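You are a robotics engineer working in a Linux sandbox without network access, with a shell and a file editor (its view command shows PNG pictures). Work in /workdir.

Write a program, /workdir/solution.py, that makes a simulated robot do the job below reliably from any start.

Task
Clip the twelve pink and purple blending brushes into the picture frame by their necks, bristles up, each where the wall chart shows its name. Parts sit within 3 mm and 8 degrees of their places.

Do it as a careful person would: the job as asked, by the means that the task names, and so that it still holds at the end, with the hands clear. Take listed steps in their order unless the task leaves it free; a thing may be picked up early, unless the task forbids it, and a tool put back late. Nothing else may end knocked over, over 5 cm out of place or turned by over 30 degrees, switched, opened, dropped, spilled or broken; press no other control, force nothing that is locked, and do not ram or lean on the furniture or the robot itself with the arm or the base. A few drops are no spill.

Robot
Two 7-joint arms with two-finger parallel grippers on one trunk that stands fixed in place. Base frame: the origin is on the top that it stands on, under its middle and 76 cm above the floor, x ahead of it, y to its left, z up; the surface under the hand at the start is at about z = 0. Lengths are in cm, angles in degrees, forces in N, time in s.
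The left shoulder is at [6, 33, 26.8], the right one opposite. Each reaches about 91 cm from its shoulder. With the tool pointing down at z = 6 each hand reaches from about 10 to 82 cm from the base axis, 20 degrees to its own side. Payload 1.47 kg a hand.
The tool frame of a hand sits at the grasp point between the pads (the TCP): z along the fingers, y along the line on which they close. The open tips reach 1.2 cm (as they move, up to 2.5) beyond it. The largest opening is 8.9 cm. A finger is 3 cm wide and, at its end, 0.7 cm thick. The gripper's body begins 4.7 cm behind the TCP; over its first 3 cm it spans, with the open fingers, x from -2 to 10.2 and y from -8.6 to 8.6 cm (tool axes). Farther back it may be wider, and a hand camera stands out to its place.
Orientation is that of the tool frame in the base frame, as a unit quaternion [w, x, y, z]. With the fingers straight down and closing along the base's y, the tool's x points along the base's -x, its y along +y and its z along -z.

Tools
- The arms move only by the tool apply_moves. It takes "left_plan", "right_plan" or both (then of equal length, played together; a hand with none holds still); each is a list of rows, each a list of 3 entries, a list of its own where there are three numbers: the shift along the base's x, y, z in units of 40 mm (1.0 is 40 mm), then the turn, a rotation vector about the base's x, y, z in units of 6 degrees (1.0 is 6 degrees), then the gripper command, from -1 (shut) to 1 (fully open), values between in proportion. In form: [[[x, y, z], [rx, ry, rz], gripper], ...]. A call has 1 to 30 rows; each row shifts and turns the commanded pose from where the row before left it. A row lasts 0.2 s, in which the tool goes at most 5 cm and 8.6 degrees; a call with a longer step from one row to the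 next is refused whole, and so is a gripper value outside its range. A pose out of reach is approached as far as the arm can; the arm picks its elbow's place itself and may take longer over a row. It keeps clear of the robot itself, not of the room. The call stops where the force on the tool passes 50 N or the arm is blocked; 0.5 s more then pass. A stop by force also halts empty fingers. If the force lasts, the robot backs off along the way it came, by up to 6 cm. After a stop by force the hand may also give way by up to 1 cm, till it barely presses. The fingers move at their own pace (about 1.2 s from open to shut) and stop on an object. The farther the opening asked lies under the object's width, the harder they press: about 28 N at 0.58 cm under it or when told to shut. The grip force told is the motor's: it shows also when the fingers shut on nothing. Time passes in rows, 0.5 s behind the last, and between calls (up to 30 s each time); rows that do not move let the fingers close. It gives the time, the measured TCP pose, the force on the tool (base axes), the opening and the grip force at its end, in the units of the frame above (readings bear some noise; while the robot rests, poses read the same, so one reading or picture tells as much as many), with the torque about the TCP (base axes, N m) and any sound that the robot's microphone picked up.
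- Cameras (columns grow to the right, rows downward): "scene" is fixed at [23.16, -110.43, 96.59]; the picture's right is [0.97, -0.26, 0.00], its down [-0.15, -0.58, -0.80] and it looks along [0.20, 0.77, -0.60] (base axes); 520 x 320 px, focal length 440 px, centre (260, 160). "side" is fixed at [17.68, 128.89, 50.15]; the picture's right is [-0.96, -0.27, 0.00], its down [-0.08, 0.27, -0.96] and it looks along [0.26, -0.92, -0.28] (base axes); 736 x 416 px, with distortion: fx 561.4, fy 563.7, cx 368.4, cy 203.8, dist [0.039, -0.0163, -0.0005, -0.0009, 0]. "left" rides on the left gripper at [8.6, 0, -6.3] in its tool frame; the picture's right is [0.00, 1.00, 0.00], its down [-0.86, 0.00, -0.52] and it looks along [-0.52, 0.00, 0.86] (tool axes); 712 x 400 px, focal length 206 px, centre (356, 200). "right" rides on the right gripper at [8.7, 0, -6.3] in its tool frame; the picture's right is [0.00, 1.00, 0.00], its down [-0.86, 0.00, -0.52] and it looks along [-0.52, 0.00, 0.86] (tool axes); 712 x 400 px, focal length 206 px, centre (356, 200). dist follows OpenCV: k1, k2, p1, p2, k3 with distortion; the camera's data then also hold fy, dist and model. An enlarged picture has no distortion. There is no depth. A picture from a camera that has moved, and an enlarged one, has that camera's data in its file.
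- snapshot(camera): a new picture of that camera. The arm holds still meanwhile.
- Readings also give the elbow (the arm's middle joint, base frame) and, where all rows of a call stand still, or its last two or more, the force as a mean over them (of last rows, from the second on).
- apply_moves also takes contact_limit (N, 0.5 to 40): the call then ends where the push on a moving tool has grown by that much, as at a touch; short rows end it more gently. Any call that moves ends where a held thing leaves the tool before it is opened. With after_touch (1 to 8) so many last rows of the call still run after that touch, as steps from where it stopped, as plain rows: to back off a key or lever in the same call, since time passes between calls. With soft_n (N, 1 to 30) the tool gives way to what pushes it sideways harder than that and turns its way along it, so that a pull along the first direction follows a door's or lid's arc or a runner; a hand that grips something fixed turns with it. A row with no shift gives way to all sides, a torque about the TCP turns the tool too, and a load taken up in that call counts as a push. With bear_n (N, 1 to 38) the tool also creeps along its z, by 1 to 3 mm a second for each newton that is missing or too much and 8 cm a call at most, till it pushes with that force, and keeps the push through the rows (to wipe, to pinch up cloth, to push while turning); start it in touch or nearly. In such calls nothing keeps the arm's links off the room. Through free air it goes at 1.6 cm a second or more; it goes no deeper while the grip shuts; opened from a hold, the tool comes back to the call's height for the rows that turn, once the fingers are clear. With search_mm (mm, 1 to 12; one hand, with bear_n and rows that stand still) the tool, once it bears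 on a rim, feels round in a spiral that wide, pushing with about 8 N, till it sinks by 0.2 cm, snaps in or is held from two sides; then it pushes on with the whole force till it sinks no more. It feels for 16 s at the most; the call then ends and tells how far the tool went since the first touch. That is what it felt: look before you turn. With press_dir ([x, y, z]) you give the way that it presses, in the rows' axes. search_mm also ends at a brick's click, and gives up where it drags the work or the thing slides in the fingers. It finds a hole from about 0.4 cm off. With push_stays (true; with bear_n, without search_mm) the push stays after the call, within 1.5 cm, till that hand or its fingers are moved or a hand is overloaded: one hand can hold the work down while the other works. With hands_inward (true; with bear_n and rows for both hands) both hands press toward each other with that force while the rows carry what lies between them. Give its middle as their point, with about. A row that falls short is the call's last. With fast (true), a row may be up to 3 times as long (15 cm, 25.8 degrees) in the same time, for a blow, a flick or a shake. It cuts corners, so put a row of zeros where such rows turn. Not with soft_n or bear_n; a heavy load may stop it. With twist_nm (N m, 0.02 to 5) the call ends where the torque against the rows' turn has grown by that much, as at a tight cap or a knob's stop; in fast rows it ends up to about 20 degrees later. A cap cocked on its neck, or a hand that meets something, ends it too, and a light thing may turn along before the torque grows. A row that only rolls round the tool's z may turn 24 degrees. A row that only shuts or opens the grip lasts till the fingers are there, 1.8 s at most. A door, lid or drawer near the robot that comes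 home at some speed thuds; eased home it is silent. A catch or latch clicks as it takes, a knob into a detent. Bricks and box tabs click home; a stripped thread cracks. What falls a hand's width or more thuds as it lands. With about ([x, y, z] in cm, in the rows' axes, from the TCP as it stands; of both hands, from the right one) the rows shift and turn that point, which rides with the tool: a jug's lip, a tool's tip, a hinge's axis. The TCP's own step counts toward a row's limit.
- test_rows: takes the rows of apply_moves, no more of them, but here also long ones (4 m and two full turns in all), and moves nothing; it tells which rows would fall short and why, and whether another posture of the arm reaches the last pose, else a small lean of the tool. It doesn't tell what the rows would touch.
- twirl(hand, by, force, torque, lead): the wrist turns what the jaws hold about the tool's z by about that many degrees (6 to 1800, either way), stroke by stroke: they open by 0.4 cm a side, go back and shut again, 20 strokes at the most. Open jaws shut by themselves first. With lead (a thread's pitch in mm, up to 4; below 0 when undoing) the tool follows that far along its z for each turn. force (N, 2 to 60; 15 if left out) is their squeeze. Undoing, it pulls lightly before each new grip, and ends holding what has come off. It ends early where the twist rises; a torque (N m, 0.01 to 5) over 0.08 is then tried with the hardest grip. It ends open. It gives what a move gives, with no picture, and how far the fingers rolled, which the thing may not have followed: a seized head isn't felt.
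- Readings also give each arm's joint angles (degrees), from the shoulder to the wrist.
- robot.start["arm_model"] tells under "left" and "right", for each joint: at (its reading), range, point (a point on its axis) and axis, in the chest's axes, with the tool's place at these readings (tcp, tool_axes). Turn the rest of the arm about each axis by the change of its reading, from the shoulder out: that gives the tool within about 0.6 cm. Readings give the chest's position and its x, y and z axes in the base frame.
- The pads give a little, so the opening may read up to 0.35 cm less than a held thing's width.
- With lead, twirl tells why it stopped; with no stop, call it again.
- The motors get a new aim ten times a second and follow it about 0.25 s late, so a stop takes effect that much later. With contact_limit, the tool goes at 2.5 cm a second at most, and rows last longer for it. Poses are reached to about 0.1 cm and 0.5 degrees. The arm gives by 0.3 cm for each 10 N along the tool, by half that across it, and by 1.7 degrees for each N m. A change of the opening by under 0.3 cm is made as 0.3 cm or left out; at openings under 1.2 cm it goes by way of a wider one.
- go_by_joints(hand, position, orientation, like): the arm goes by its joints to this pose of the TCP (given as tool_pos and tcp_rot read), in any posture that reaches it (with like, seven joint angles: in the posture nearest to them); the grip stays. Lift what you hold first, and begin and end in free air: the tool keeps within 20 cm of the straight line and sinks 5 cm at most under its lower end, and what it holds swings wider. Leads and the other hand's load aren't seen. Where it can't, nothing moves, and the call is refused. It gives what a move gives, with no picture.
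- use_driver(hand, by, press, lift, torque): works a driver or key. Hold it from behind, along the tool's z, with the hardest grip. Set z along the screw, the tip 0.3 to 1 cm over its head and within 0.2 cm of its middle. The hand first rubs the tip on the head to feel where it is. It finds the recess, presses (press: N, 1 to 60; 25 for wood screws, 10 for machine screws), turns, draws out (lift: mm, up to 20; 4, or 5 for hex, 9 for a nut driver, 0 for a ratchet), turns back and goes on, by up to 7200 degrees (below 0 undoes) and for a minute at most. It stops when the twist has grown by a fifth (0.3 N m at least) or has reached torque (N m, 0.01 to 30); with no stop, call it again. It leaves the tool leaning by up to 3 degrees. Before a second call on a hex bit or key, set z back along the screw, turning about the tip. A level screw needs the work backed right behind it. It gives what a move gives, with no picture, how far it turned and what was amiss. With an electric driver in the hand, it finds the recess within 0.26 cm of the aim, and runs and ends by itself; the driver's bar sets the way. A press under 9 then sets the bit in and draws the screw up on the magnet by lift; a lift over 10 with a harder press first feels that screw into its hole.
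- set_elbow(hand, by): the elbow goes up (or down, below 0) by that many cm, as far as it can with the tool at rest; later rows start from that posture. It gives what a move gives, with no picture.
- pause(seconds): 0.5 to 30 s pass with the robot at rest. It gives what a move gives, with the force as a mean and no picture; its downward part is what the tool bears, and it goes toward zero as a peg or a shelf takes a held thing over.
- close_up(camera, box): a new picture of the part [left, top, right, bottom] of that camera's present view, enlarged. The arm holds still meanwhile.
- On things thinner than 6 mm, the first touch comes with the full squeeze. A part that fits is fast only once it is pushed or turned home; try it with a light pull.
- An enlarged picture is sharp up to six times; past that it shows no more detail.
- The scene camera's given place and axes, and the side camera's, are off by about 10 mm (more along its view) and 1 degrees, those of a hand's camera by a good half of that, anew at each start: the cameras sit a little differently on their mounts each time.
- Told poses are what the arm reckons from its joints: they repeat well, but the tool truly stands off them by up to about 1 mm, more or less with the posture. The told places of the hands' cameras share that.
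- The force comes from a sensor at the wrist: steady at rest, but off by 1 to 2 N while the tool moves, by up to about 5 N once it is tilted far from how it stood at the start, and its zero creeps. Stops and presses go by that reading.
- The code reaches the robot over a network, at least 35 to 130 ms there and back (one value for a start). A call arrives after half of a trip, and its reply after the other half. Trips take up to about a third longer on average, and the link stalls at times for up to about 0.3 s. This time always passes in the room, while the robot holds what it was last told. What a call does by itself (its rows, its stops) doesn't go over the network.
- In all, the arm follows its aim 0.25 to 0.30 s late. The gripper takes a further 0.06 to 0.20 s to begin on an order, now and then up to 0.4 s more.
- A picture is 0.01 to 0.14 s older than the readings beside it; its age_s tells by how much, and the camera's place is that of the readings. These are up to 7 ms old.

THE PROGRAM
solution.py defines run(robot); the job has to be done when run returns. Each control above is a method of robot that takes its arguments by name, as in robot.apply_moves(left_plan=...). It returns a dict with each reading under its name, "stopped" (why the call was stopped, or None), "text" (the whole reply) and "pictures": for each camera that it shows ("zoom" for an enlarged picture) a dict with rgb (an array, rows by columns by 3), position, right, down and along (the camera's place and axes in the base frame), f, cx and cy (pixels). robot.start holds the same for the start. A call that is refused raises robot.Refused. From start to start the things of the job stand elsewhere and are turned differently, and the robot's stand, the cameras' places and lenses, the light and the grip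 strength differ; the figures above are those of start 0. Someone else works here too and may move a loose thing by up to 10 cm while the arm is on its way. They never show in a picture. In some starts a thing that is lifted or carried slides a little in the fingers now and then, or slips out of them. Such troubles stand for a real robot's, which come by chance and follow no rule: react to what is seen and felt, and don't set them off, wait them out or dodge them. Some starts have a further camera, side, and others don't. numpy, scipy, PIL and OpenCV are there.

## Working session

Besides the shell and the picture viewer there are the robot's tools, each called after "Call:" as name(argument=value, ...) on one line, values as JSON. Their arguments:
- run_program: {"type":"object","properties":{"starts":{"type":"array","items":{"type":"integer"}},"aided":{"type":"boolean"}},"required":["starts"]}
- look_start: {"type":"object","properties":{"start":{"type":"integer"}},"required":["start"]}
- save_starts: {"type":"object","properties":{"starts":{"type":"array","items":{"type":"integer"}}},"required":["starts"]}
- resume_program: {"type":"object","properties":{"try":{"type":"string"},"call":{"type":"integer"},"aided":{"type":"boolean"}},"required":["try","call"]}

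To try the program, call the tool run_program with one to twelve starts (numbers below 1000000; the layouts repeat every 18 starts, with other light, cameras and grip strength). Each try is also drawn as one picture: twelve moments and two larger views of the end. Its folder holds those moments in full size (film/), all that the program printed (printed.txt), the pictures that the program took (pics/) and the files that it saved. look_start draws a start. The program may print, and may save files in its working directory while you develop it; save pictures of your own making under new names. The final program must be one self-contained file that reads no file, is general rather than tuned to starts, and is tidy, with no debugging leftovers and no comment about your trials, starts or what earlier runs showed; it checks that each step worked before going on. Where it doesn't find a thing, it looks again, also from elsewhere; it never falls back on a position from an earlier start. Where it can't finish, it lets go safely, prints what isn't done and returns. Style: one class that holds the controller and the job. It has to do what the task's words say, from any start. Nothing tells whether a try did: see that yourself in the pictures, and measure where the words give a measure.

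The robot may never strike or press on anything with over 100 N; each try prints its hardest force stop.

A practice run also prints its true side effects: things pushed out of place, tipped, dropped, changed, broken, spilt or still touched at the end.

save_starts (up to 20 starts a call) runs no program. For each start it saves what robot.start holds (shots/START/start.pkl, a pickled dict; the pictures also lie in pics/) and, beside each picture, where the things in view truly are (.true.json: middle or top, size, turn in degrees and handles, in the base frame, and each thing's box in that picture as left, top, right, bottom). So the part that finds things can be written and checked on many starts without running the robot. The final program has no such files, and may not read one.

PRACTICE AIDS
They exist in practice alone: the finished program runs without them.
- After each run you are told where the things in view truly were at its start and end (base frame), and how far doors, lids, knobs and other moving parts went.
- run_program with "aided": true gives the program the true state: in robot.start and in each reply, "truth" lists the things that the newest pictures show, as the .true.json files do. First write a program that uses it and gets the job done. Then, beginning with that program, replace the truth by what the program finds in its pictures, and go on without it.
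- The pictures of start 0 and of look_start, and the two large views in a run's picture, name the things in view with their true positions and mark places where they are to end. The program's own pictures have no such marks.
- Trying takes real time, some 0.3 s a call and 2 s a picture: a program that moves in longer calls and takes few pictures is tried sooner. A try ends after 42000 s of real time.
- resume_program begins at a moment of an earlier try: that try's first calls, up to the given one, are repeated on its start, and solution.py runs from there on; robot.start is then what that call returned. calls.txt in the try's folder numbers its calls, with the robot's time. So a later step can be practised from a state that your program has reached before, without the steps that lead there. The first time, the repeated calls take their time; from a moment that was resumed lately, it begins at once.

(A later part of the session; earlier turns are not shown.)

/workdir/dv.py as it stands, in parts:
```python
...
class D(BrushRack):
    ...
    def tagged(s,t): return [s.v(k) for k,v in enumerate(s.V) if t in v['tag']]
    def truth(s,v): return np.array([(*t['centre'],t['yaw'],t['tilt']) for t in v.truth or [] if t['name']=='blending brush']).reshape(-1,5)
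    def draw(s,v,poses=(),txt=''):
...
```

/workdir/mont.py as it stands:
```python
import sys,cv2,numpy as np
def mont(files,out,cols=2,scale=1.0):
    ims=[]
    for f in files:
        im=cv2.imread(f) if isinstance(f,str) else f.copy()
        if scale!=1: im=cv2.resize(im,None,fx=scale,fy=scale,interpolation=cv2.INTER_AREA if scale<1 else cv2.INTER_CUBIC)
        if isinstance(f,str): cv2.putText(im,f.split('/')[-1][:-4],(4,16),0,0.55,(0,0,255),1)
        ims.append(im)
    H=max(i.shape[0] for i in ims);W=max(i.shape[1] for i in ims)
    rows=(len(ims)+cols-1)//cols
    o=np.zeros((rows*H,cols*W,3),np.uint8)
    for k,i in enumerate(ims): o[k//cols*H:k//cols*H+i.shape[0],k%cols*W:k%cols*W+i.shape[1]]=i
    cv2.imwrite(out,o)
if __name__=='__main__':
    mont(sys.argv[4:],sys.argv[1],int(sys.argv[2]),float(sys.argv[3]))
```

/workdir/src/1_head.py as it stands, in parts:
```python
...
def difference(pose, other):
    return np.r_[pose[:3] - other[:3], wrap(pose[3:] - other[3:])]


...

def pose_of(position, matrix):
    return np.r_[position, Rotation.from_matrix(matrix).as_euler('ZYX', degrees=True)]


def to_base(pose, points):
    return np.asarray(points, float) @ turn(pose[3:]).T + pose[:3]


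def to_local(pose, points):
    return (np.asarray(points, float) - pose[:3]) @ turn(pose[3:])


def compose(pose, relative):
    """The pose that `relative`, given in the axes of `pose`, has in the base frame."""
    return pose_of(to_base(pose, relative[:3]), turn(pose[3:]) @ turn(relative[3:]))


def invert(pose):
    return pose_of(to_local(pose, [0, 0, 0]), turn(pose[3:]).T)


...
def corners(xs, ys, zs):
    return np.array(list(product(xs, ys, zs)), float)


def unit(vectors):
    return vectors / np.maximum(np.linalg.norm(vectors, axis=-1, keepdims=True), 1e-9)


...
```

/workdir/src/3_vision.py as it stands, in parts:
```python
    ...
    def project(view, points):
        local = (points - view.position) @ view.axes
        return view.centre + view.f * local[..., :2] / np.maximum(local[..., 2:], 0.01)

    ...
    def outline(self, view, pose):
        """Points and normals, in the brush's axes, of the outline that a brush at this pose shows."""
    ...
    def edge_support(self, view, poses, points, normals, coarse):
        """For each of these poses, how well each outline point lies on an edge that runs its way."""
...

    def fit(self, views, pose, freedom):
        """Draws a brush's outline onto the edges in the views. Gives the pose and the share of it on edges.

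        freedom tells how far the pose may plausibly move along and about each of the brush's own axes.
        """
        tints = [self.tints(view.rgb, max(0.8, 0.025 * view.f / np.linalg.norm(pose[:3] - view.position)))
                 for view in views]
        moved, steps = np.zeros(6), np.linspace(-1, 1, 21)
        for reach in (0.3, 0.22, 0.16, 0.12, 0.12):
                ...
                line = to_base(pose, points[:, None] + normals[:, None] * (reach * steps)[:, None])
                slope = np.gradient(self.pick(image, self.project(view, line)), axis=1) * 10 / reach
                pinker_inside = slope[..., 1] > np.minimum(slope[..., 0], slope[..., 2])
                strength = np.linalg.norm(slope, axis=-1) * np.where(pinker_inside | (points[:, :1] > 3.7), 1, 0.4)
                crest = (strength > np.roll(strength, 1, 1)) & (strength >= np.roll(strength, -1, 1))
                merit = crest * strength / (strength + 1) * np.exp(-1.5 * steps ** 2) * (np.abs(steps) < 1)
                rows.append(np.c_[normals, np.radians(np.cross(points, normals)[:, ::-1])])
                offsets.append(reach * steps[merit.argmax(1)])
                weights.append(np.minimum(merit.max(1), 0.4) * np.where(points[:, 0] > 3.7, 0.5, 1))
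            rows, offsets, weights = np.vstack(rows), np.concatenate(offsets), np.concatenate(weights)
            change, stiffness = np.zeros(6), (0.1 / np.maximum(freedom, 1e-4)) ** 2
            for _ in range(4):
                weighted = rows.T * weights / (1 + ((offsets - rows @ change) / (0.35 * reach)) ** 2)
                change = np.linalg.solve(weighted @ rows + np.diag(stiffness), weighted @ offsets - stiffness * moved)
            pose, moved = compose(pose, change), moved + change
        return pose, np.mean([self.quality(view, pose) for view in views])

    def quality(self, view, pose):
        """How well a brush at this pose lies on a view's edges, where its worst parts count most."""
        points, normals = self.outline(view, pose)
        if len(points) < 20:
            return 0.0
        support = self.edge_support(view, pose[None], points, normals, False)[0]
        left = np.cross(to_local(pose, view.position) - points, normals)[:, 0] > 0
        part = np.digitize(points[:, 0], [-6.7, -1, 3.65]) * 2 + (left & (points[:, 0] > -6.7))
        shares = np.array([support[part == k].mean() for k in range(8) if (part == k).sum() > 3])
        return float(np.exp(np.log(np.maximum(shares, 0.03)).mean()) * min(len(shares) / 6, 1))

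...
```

View /workdir/tmp/m.png

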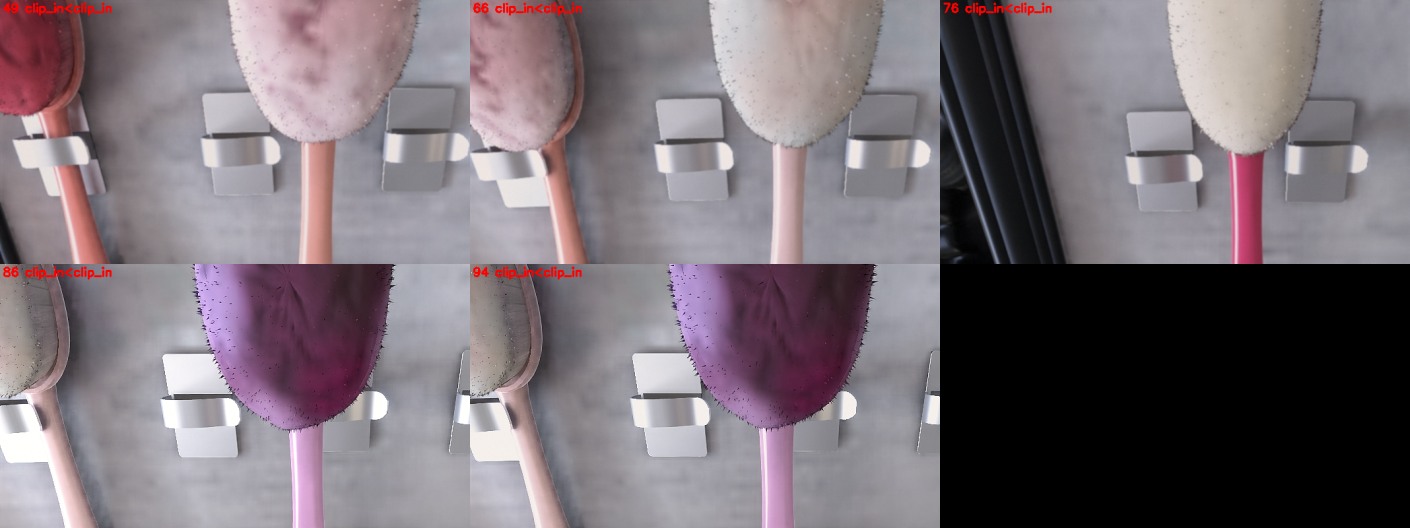

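```bash
cd /workdir; python - <<'E'
from dv import *
s=D('016_start20')
def crop(k,c,r=1.7,sc=130,z=1.07):
    v=s.v(k); P=s.project(v,np.array([*c,1.4])); d=np.linalg.norm(np.array([*c,1.4])-v.position); h=r*v.f/((np.array([*c,1.4])-v.position)@v.axes[:,2])
    m=230/h; M=np.array([[m,0,230-m*P[0]],[0,m,230-m*P[1]]]); im=cv2.warpAffine(v.rgb[...,::-1],M,(460,460),flags=cv2.INTER_CUBIC)
    cv2.putText(im,f'{k} {v.position-np.array([*c,0.9])}',(4,18),0,0.55,(0,0,255),2); return im
ims=[crop(38,(55.8,9.9)),crop(49,(55.8,9.9)),crop(86,(55.8,1.4)),crop(85,(55.9,-5.7)),crop(39,(55.8,0.85)),crop(15,(55.8,5.5)),crop(15,(55.8,14.4)),crop(15,(55.8,-6.3)),crop(17,(40.5,5.5))]
mont(ims,'tmp/m.png',3,1)
print([(k,s.V[k]['tag'],s.V[k]['position'].round(1)) for k in (15,16,17)])
E
```

```text
[(15, 'find_clips<prepare', array([65.9,  3.9, 18.7])), (16, 'find_clips<prepare', array([64.4,  4. , 21.6])), (17, 'find_clips<prepare', array([50.6,  3.9, 18.6]))]
```

View /workdir/tmp/m.png

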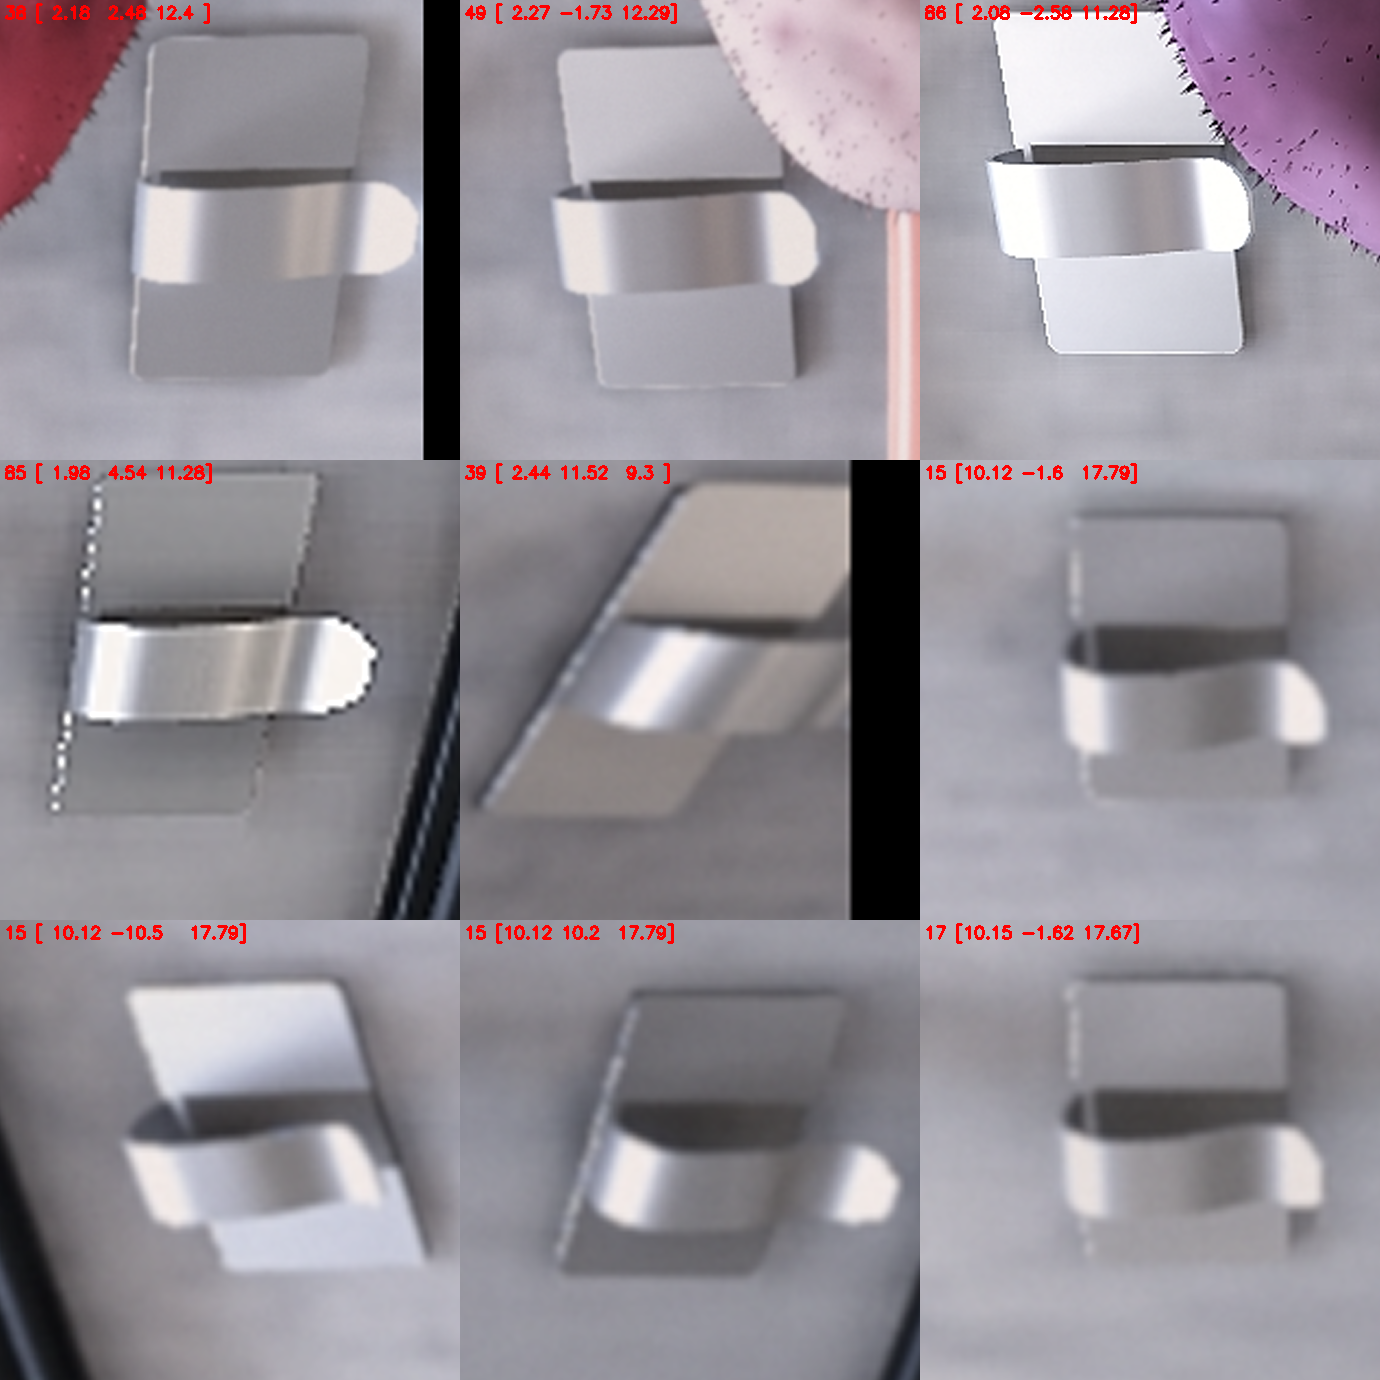

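```bash
cd /workdir; cat > t4.py <<'E'
from dv import *
s=D('016_start20')
UP=[(55.8,14.4),(55.8,9.9),(55.8,5.5),(55.8,0.85),(55.9,-2.6),(55.7,-6.3)]; LO=[(40.4,13.4),(40.5,9.5),(40.5,5.5),(40.6,1.6),(40.7,-2.1),(40.4,-5.7)]
obs=[(15,c) for c in UP]+[(17,c) for c in LO]+[(38,UP[1]),(39,UP[1]),(39,UP[2]),(39,UP[0]),(49,(55.8,10.1)),(49,(55.8,5.7)),(66,(55.8,5.9)),(66,(55.8,1.3)),(76,(40.4,13.6)),(76,(40.5,9.7)),(86,(55.8,1.6)),(85,(55.8,-5.5)),(87,(55.8,1.6)),(87,(55.8,-5.5))]
V={k:s.v(k) for k,_ in obs}
YS=np.array([0.62,0.45,0.2,-0.1,-0.45,-0.7,-0.88])
def model(p):
    a,b,zp,w,ytip,ztip,yback,zback=p[:8]; zs=p[8:]
    P=[];T=[]
    def line(pts):
        pts=np.array(pts,float); d=np.r_[0,np.cumsum(np.linalg.norm(np.diff(pts,axis=0),axis=1))]; n=int(round(d[-1]/0.1)) if 0 else None
        P.append(pts); T.append(unit(np.gradient(pts,axis=0)))
    t=np.linspace(-1,1,12)
    for sg in (1,-1):
        line(np.c_[0*t+sg*a,t*(b-0.12),0*t+zp])
        for e in (1,-1): line(np.c_[e*np.linspace(0.5,a-0.12,5),np.zeros(5)+sg*b,np.zeros(5)+zp])
        y=np.linspace(YS[0],YS[-1],16); line(np.c_[0*y+sg*w,y,PchipInterpolator(YS[::-1],zs[::-1])(y)])
    t=np.radians(np.linspace(15,165,9)); line(np.c_[w*np.cos(t),YS[-1]+(ytip-YS[-1])*np.sin(t),zs[-1]+(ztip-zs[-1])*np.sin(t)])
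    t=np.linspace(-1,1,6); line(np.c_[t*w*0.85,0*t+yback,0*t+zback])
    return np.vstack(P),np.vstack(T)
def support(v,poses,P,T,coarse):
    eye=to_local(poses[0],v.position); N=unit(np.cross(T,P-eye))
    return s.edge_support(v,poses,P,N,coarse)
p=np.array([1.0,0.7,0.17,0.31,-1.12,1.05,0.72,0.6, 0.85,1.0,1.05,0.95,0.8,0.75,0.85])
poses=[np.array([*c,0.9,0,0,0.]) for _,c in obs]
def place(i,r,st,ya,coarse):
    v=V[obs[i][0]]; P,T=model(p); c=corners(np.arange(-r,r+1e-6,st),np.arange(-r,r+1e-6,st),ya); Q=np.tile(poses[i],(len(c),1)); Q[:,[0,1,3]]+=c
    sc=support(v,Q,P,T,coarse).mean(1); poses[i]=Q[sc.argmax()]; return sc.max()
def total(p,coarse):
    P,T=model(p); return np.mean([support(V[k],poses[i][None],P,T,coarse).mean() for i,(k,_) in enumerate(obs)])
for i in range(len(obs)): place(i,0.8,0.04,[0],True)
for it in range(10):
    coarse=it<2
    for j in range(len(p)):
        c=[p+np.eye(len(p))[j]*d for d in np.arange(-5,6)*(0.03 if it<5 else 0.012)]; p=max(c,key=lambda q:total(q,coarse))
    sc=[place(i,0.08,0.01,[-1,-.5,0,.5,1],coarse) for i in range(len(obs))]
    print(it,round(np.mean(sc),3),p)
for (k,c),q,x in zip(obs,poses,sc): print(k,c,q[:2]-c,q[3],round(x,2))
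ims=[]
for i in (0,2,5,8,12,15,16,17,20,22,23,24):
    k=obs[i][0]; v=V[k]; c=poses[i][:3]+[0,0,.5]; P0=s.project(v,c); h=1.6*v.f/((c-v.position)@v.axes[:,2]); m=170/h
    im=cv2.warpAffine(v.rgb[...,::-1],np.array([[m,0,170-m*P0[0]],[0,m,170-m*P0[1]]]),(340,340),flags=cv2.INTER_CUBIC)
    for a in (s.project(v,to_base(poses[i],model(p)[0]))-P0)*m+170: cv2.circle(im,tuple((a*16).astype(int)),20,(0,255,0),-1,shift=4)
    ims.append(im)
mont(ims,'tmp/m.png',4,1)
E
python t4.py
```

```text
0 0.668 [ 1.15  0.79  0.32  0.34 -1.12  1.08  0.87  0.63  0.94  1.06  1.02  1.04  0.92  0.78  0.91]
1 0.688 [ 1.18  0.76  0.32  0.34 -1.09  1.11  0.9   0.66  0.97  1.06  1.02  1.01  0.92  0.78  0.91]
2 0.649 [ 1.21  0.76  0.29  0.31 -1.06  1.11  0.87  0.75  1.    1.03  0.99  0.98  0.86  0.81  0.91]
3 0.65 [ 1.21  0.76  0.29  0.31 -1.06  1.11  0.87  0.75  1.    1.03  0.99  0.98  0.86  0.81  0.91]
4 0.65 [ 1.21  0.76  0.29  0.31 -1.06  1.11  0.87  0.75  1.    1.03  0.99  0.98  0.86  0.81  0.91]
5 0.664 [ 1.21  0.77  0.3   0.32 -1.06  1.1   0.87  0.74  0.99  1.02  1.    0.98  0.86  0.81  0.91]
6 0.665 [ 1.2   0.77  0.3   0.32 -1.07  1.1   0.87  0.74  0.99  1.02  1.    0.98  0.86  0.81  0.91]
7 0.665 [ 1.2   0.77  0.3   0.32 -1.07  1.1   0.86  0.75  0.99  1.02  1.    0.98  0.86  0.81  0.91]
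8 0.665 [ 1.2   0.77  0.3   0.32 -1.07  1.1   0.86  0.75  0.99  1.02  1.    0.98  0.86  0.81  0.91]
9 0.665 [ 1.2   0.77  0.3   0.32 -1.07  1.1   0.86  0.75  0.99  1.02  1.    0.98  0.86  0.81  0.91]
15 (55.8, 14.4) [ 0.06 -0.29] 3.0 0.71
15 (55.8, 9.9) [ 0.05 -0.23] 2.0 0.67
15 (55.8, 5.5) [ 0.11 -0.23] 0.5 0.63
15 (55.8, 0.85) [ 0.09 -0.21] -1.5 0.66
15 (55.9, -2.6) [ 0.04 -0.18] -1.0 0.65
15 (55.7, -6.3) [ 0.07 -0.15] 0.0 0.71
17 (40.4, 13.4) [ 0.1 -0.3] -0.5 0.68
17 (40.5, 9.5) [ 0.13 -0.33] -0.5 0.61
17 (40.5, 5.5) [ 0.08 -0.23] 0.0 0.64
17 (40.6, 1.6) [ 0.1  -0.25] -0.5 0.64
17 (40.7, -2.1) [ 0.05 -0.2 ] 2.5 0.63
17 (40.4, -5.7) [ 0.06 -0.26] 0.0 0.63
38 (55.8, 9.9) [ 0.06 -0.12] 1.0 0.78
39 (55.8, 9.9) [ 0.08 -0.07] 0.5 0.71
39 (55.8, 5.5) [ 0.16 -0.09] 1.0 0.64
39 (55.8, 14.4) [ 0.09 -0.18] 3.0 0.64
49 (55.8, 10.1) [-0.68  0.05] 1.5 0.26
49 (55.8, 5.7) [ 0.11 -0.11] 0.5 0.79
66 (55.8, 5.9) [-0.03 -0.01] 1.0 0.8
66 (55.8, 1.3) [-0.62  0.  ] 1.0 0.3
76 (40.4, 13.6) [-0.26 -0.01] 1.5 0.79
76 (40.5, 9.7) [-0.12 -0.03] 0.0 0.72
86 (55.8, 1.6) [0.23 0.  ] 0.5 0.76
85 (55.8, -5.5) [0.3  0.19] 1.0 0.71
87 (55.8, 1.6) [ 0.26 -0.01] 0.5 0.75
87 (55.8, -5.5) [0.33 0.18] 1.0 0.76
```

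View /workdir/tmp/m.png

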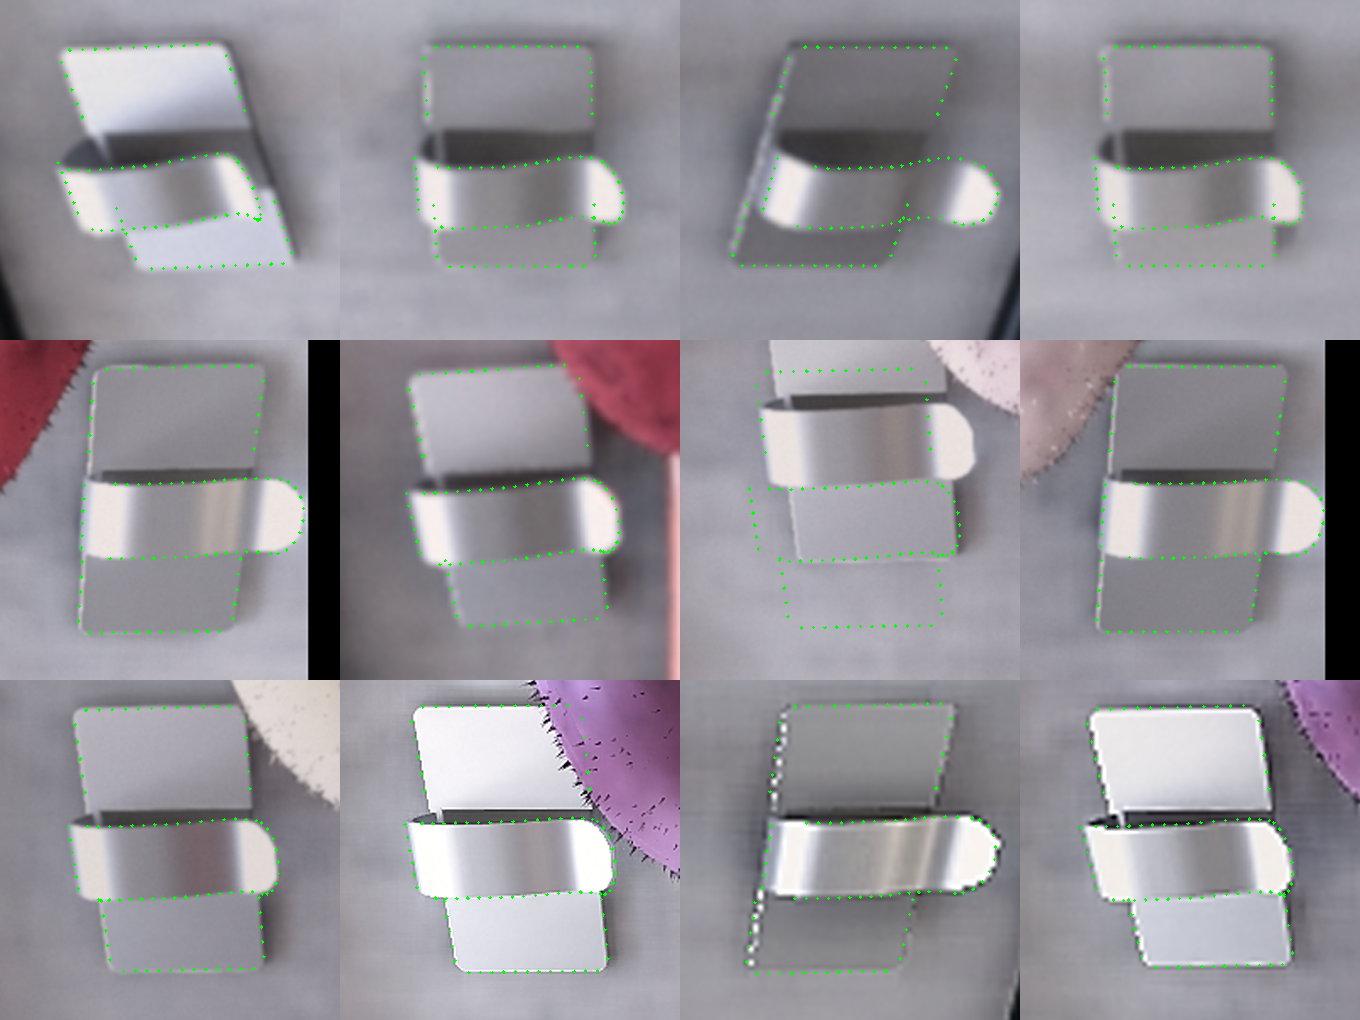

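```bash
cd /workdir; cat > t5.py <<'E'
from dv import *
s=D('016_start20')
ims=[];E=[]
for v in s.tagged('check_hold<'):
    if v.carried is None: continue
    t=s.truth(v); p=compose(v.tool,v.carried['held']); c=to_base(p,[0,0,1.2]); k=np.linalg.norm(t[:,:3]-c,axis=1).argmin()
    if t[k,4]>0 or abs(v.carried['held'][0]+3.5)>1: continue
    q=np.r_[t[k,:2],t[k,2]-1.2,t[k,3],0,0]
    f,qq=s.fit([v],q,np.array([.5,.3,0,2,0,0])); e=difference(f,q); E.append(e)
    print(v.k,v.hand,e[:4],round(qq,2))
    if len(ims)==0 or v.k-last>8:
        last=v.k; P=s.project(v,to_base(f,[0,0,.6])); im=cv2.resize(v.rgb[...,::-1],None,fx=2,fy=2,interpolation=cv2.INTER_CUBIC)
        for a in s.project(v,to_base(f,s.outline(v,f)[0])): cv2.circle(im,tuple(((a*2+.5)*16).astype(int)),16,(0,255,0),-1,shift=4)
        x=int(P[0]*2); im=np.ascontiguousarray(im[:,x-130:x+130]); cv2.putText(im,str(v.k),(4,18),0,0.6,(0,0,255),2); ims.append(im)
print(np.mean(E,0),np.std(E,0))
mont(ims[:6],'tmp/m.png',6,1)
E
python t5.py
```

```text
37 left [-0.04 -0.09  0.   -0.3 ] 0.52
39 left [-0.07 -0.06  0.   -0.34] 0.49
40 left [-0.06 -0.13  0.   -0.04] 0.44
44 left [-0.12 -0.12  0.   -0.21] 0.38
48 left [-0.06 -0.07  0.    0.15] 0.44
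59 left [-0.05 -0.12 -0.   -0.61] 0.49
65 left [-0.   -0.14  0.   -0.28] 0.47
67 left [-0.13 -0.12  0.   -0.02] 0.4
75 left [ 0.   -0.05  0.   -0.78] 0.49
93 right [ 0.16 -0.02 -0.   -0.23] 0.38
100 right [ 0.11 -0.04  0.    0.18] 0.43
106 right [ 0.21  0.03 -0.    0.31] 0.39
121 right [ 0.14 -0.    0.    0.07] 0.39
127 right [ 0.18 -0.03 -0.   -0.27] 0.41
133 right [ 0.21 -0.02 -0.    0.04] 0.46
139 right [ 0.17 -0.01  0.    0.02] 0.5
151 right [ 0.12  0.02  0.   -0.17] 0.51
153 right [ 0.17 -0.05  0.   -0.3 ] 0.5
154 right [ 0.07 -0.03 -0.   -0.38] 0.44
157 right [ 0.17 -0.01 -0.    0.46] 0.47
159 right [ 0.17 -0.04 -0.    0.02] 0.45
171 right [0.12 0.02 0.   0.03] 0.48
187 right [ 0.1   0.08 -0.    0.21] 0.6
193 right [ 0.14  0.08 -0.    0.37] 0.64
231 right [ 0.08 -0.03 -0.    0.22] 0.64
233 right [ 0.04  0.   -0.   -0.27] 0.65
234 right [ 0.07 -0.02 -0.    0.27] 0.68
238 right [ 0.07  0.    0.   -0.25] 0.51
242 right [-0.03 -0.06  0.    0.4 ] 0.49
269 right [-0.02 -0.06  0.   -0.15] 0.6
271 right [ 0.03  0.05  0.   -0.01] 0.69
[ 0.06 -0.03  0.   -0.06 -0.   -0.  ] [0.1  0.06 0.   0.29 0.   0.  ]
```

View /workdir/tmp/m.png

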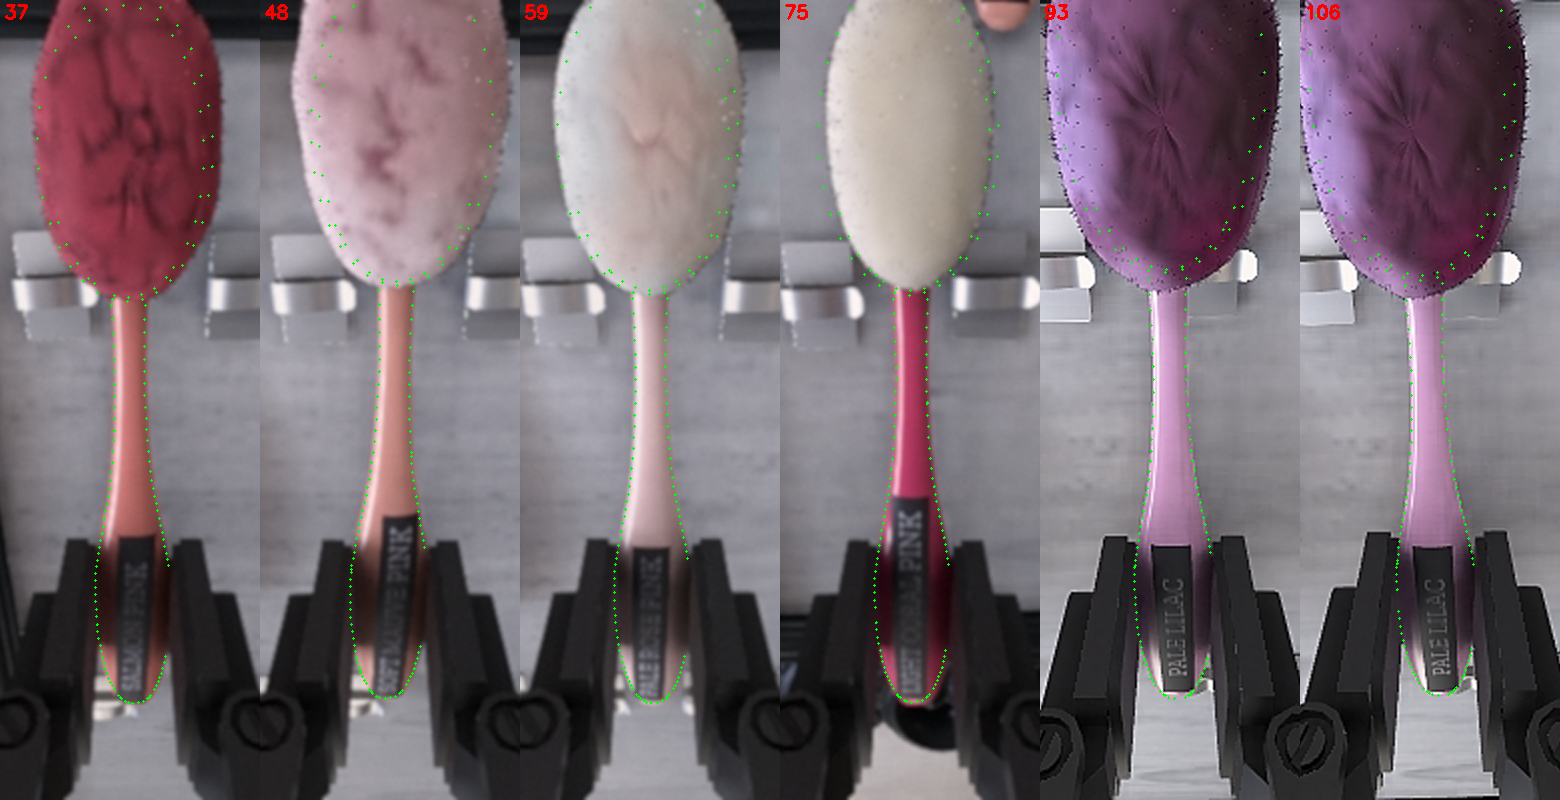

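```bash
cd /workdir; cat > t6.py <<'E'
from dv import *
import dv,inspect
s=D('016_start20')
src=open('src/3_vision.py').read(); a=src.index('    def fit(self'); b=src.index('    def quality')
print({tuple(t['size']) for v in s.V for t in v['truth'] or [] if t['name']=='blending brush' and t['tilt']==0})
for w in (0.5,0.15,0.0):
    ns=dict(vars(dv)); exec('class X(D):\n'+src[a:b].replace('3.7, 0.5, 1)',f'3.6, {w}, 1)'),ns); s.__class__=ns['X']
    for tag in ('check_hold<','clip_in<clip_in','take<','look_at<look_around'):
        E={'left':[],'right':[]}
        for v in s.tagged(tag):
            t=s.truth(v)
            if tag=='check_hold<': 
                if abs(v.carried['held'][0]+3.5)>1: continue
                c=to_base(compose(v.tool,v.carried['held']),[0,0,1.2])
            elif tag.startswith('look'): c=np.r_[v.position[:2],1.2]
            else:
                if v.carried is not None: continue
                c=to_base(v.tool,[-3.5,0,-5.8])
            k=np.linalg.norm(t[:,:3]-c,axis=1).argmin()
            if t[k,4]>0 or np.linalg.norm(t[k,:2]-c[:2])>1.5: continue
            q=np.r_[t[k,:2],t[k,2]-1.2,t[k,3],0,0]
            f,qq=s.fit([v],q,np.array([.5,.3,0,2,0,0])); E[v.hand].append(compose(invert(q),f)[[0,1,3]])
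        print(w,tag,*[f'{h} n={len(e)} {np.mean(e,0)} sd {np.std(e,0)}' for h,e in E.items() if e])
E
python t6.py
```

```text
{(14.9, 2.6, 2.4), (14.9, 2.4, 2.4), (14.9, 2.3, 2.4), (14.9, 2.5, 2.4)}
0.5 check_hold< left n=9 [-0.06 -0.1  -0.27] sd [0.04 0.03 0.27] right n=22 [ 0.11 -0.02  0.03] sd [0.07 0.05 0.25]
0.5 clip_in<clip_in left n=4 [ 0.04 -0.07  0.09] sd [0.07 0.03 0.5 ] right n=3 [ 0.06 -0.02  0.16] sd [0.08 0.04 0.12]
0.5 take< left n=6 [ 0.03 -0.07  0.17] sd [0.1  0.01 0.2 ] right n=27 [ 0.12 -0.02  0.09] sd [0.04 0.07 0.3 ]
0.5 look_at<look_around left n=7 [ 0.05 -0.03  0.03] sd [0.05 0.02 0.25] right n=24 [0.09 0.02 0.03] sd [0.05 0.1  0.29]
0.15 check_hold< left n=9 [-0.05 -0.11 -0.35] sd [0.1  0.03 0.25] right n=22 [ 0.13 -0.02  0.  ] sd [0.08 0.05 0.25]
0.15 clip_in<clip_in left n=4 [ 0.06 -0.09 -0.21] sd [0.09 0.02 0.3 ] right n=3 [ 0.09 -0.02  0.06] sd [0.07 0.04 0.16]
0.15 take< left n=6 [ 0.08 -0.09 -0.09] sd [0.05 0.02 0.16] right n=27 [ 0.15 -0.02  0.05] sd [0.05 0.07 0.3 ]
0.15 look_at<look_around left n=7 [ 0.03 -0.03  0.01] sd [0.05 0.03 0.18] right n=24 [0.09 0.02 0.07] sd [0.05 0.11 0.27]
0.0 check_hold< left n=9 [-0.04 -0.11 -0.37] sd [0.12 0.03 0.26] right n=22 [ 0.14 -0.02  0.01] sd [0.09 0.04 0.25]
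0.0 clip_in<clip_in left n=4 [ 0.03 -0.09 -0.26] sd [0.14 0.02 0.21] right n=3 [ 0.11 -0.02  0.01] sd [0.05 0.04 0.19]
0.0 take< left n=6 [ 0.11 -0.1  -0.15] sd [0.04 0.03 0.18] right n=27 [ 0.15 -0.02  0.05] sd [0.05 0.07 0.31]
0.0 look_at<look_around left n=7 [ 0.02 -0.03 -0.  ] sd [0.05 0.03 0.1 ] right n=24 [0.1  0.02 0.06] sd [0.06 0.1  0.29]
```

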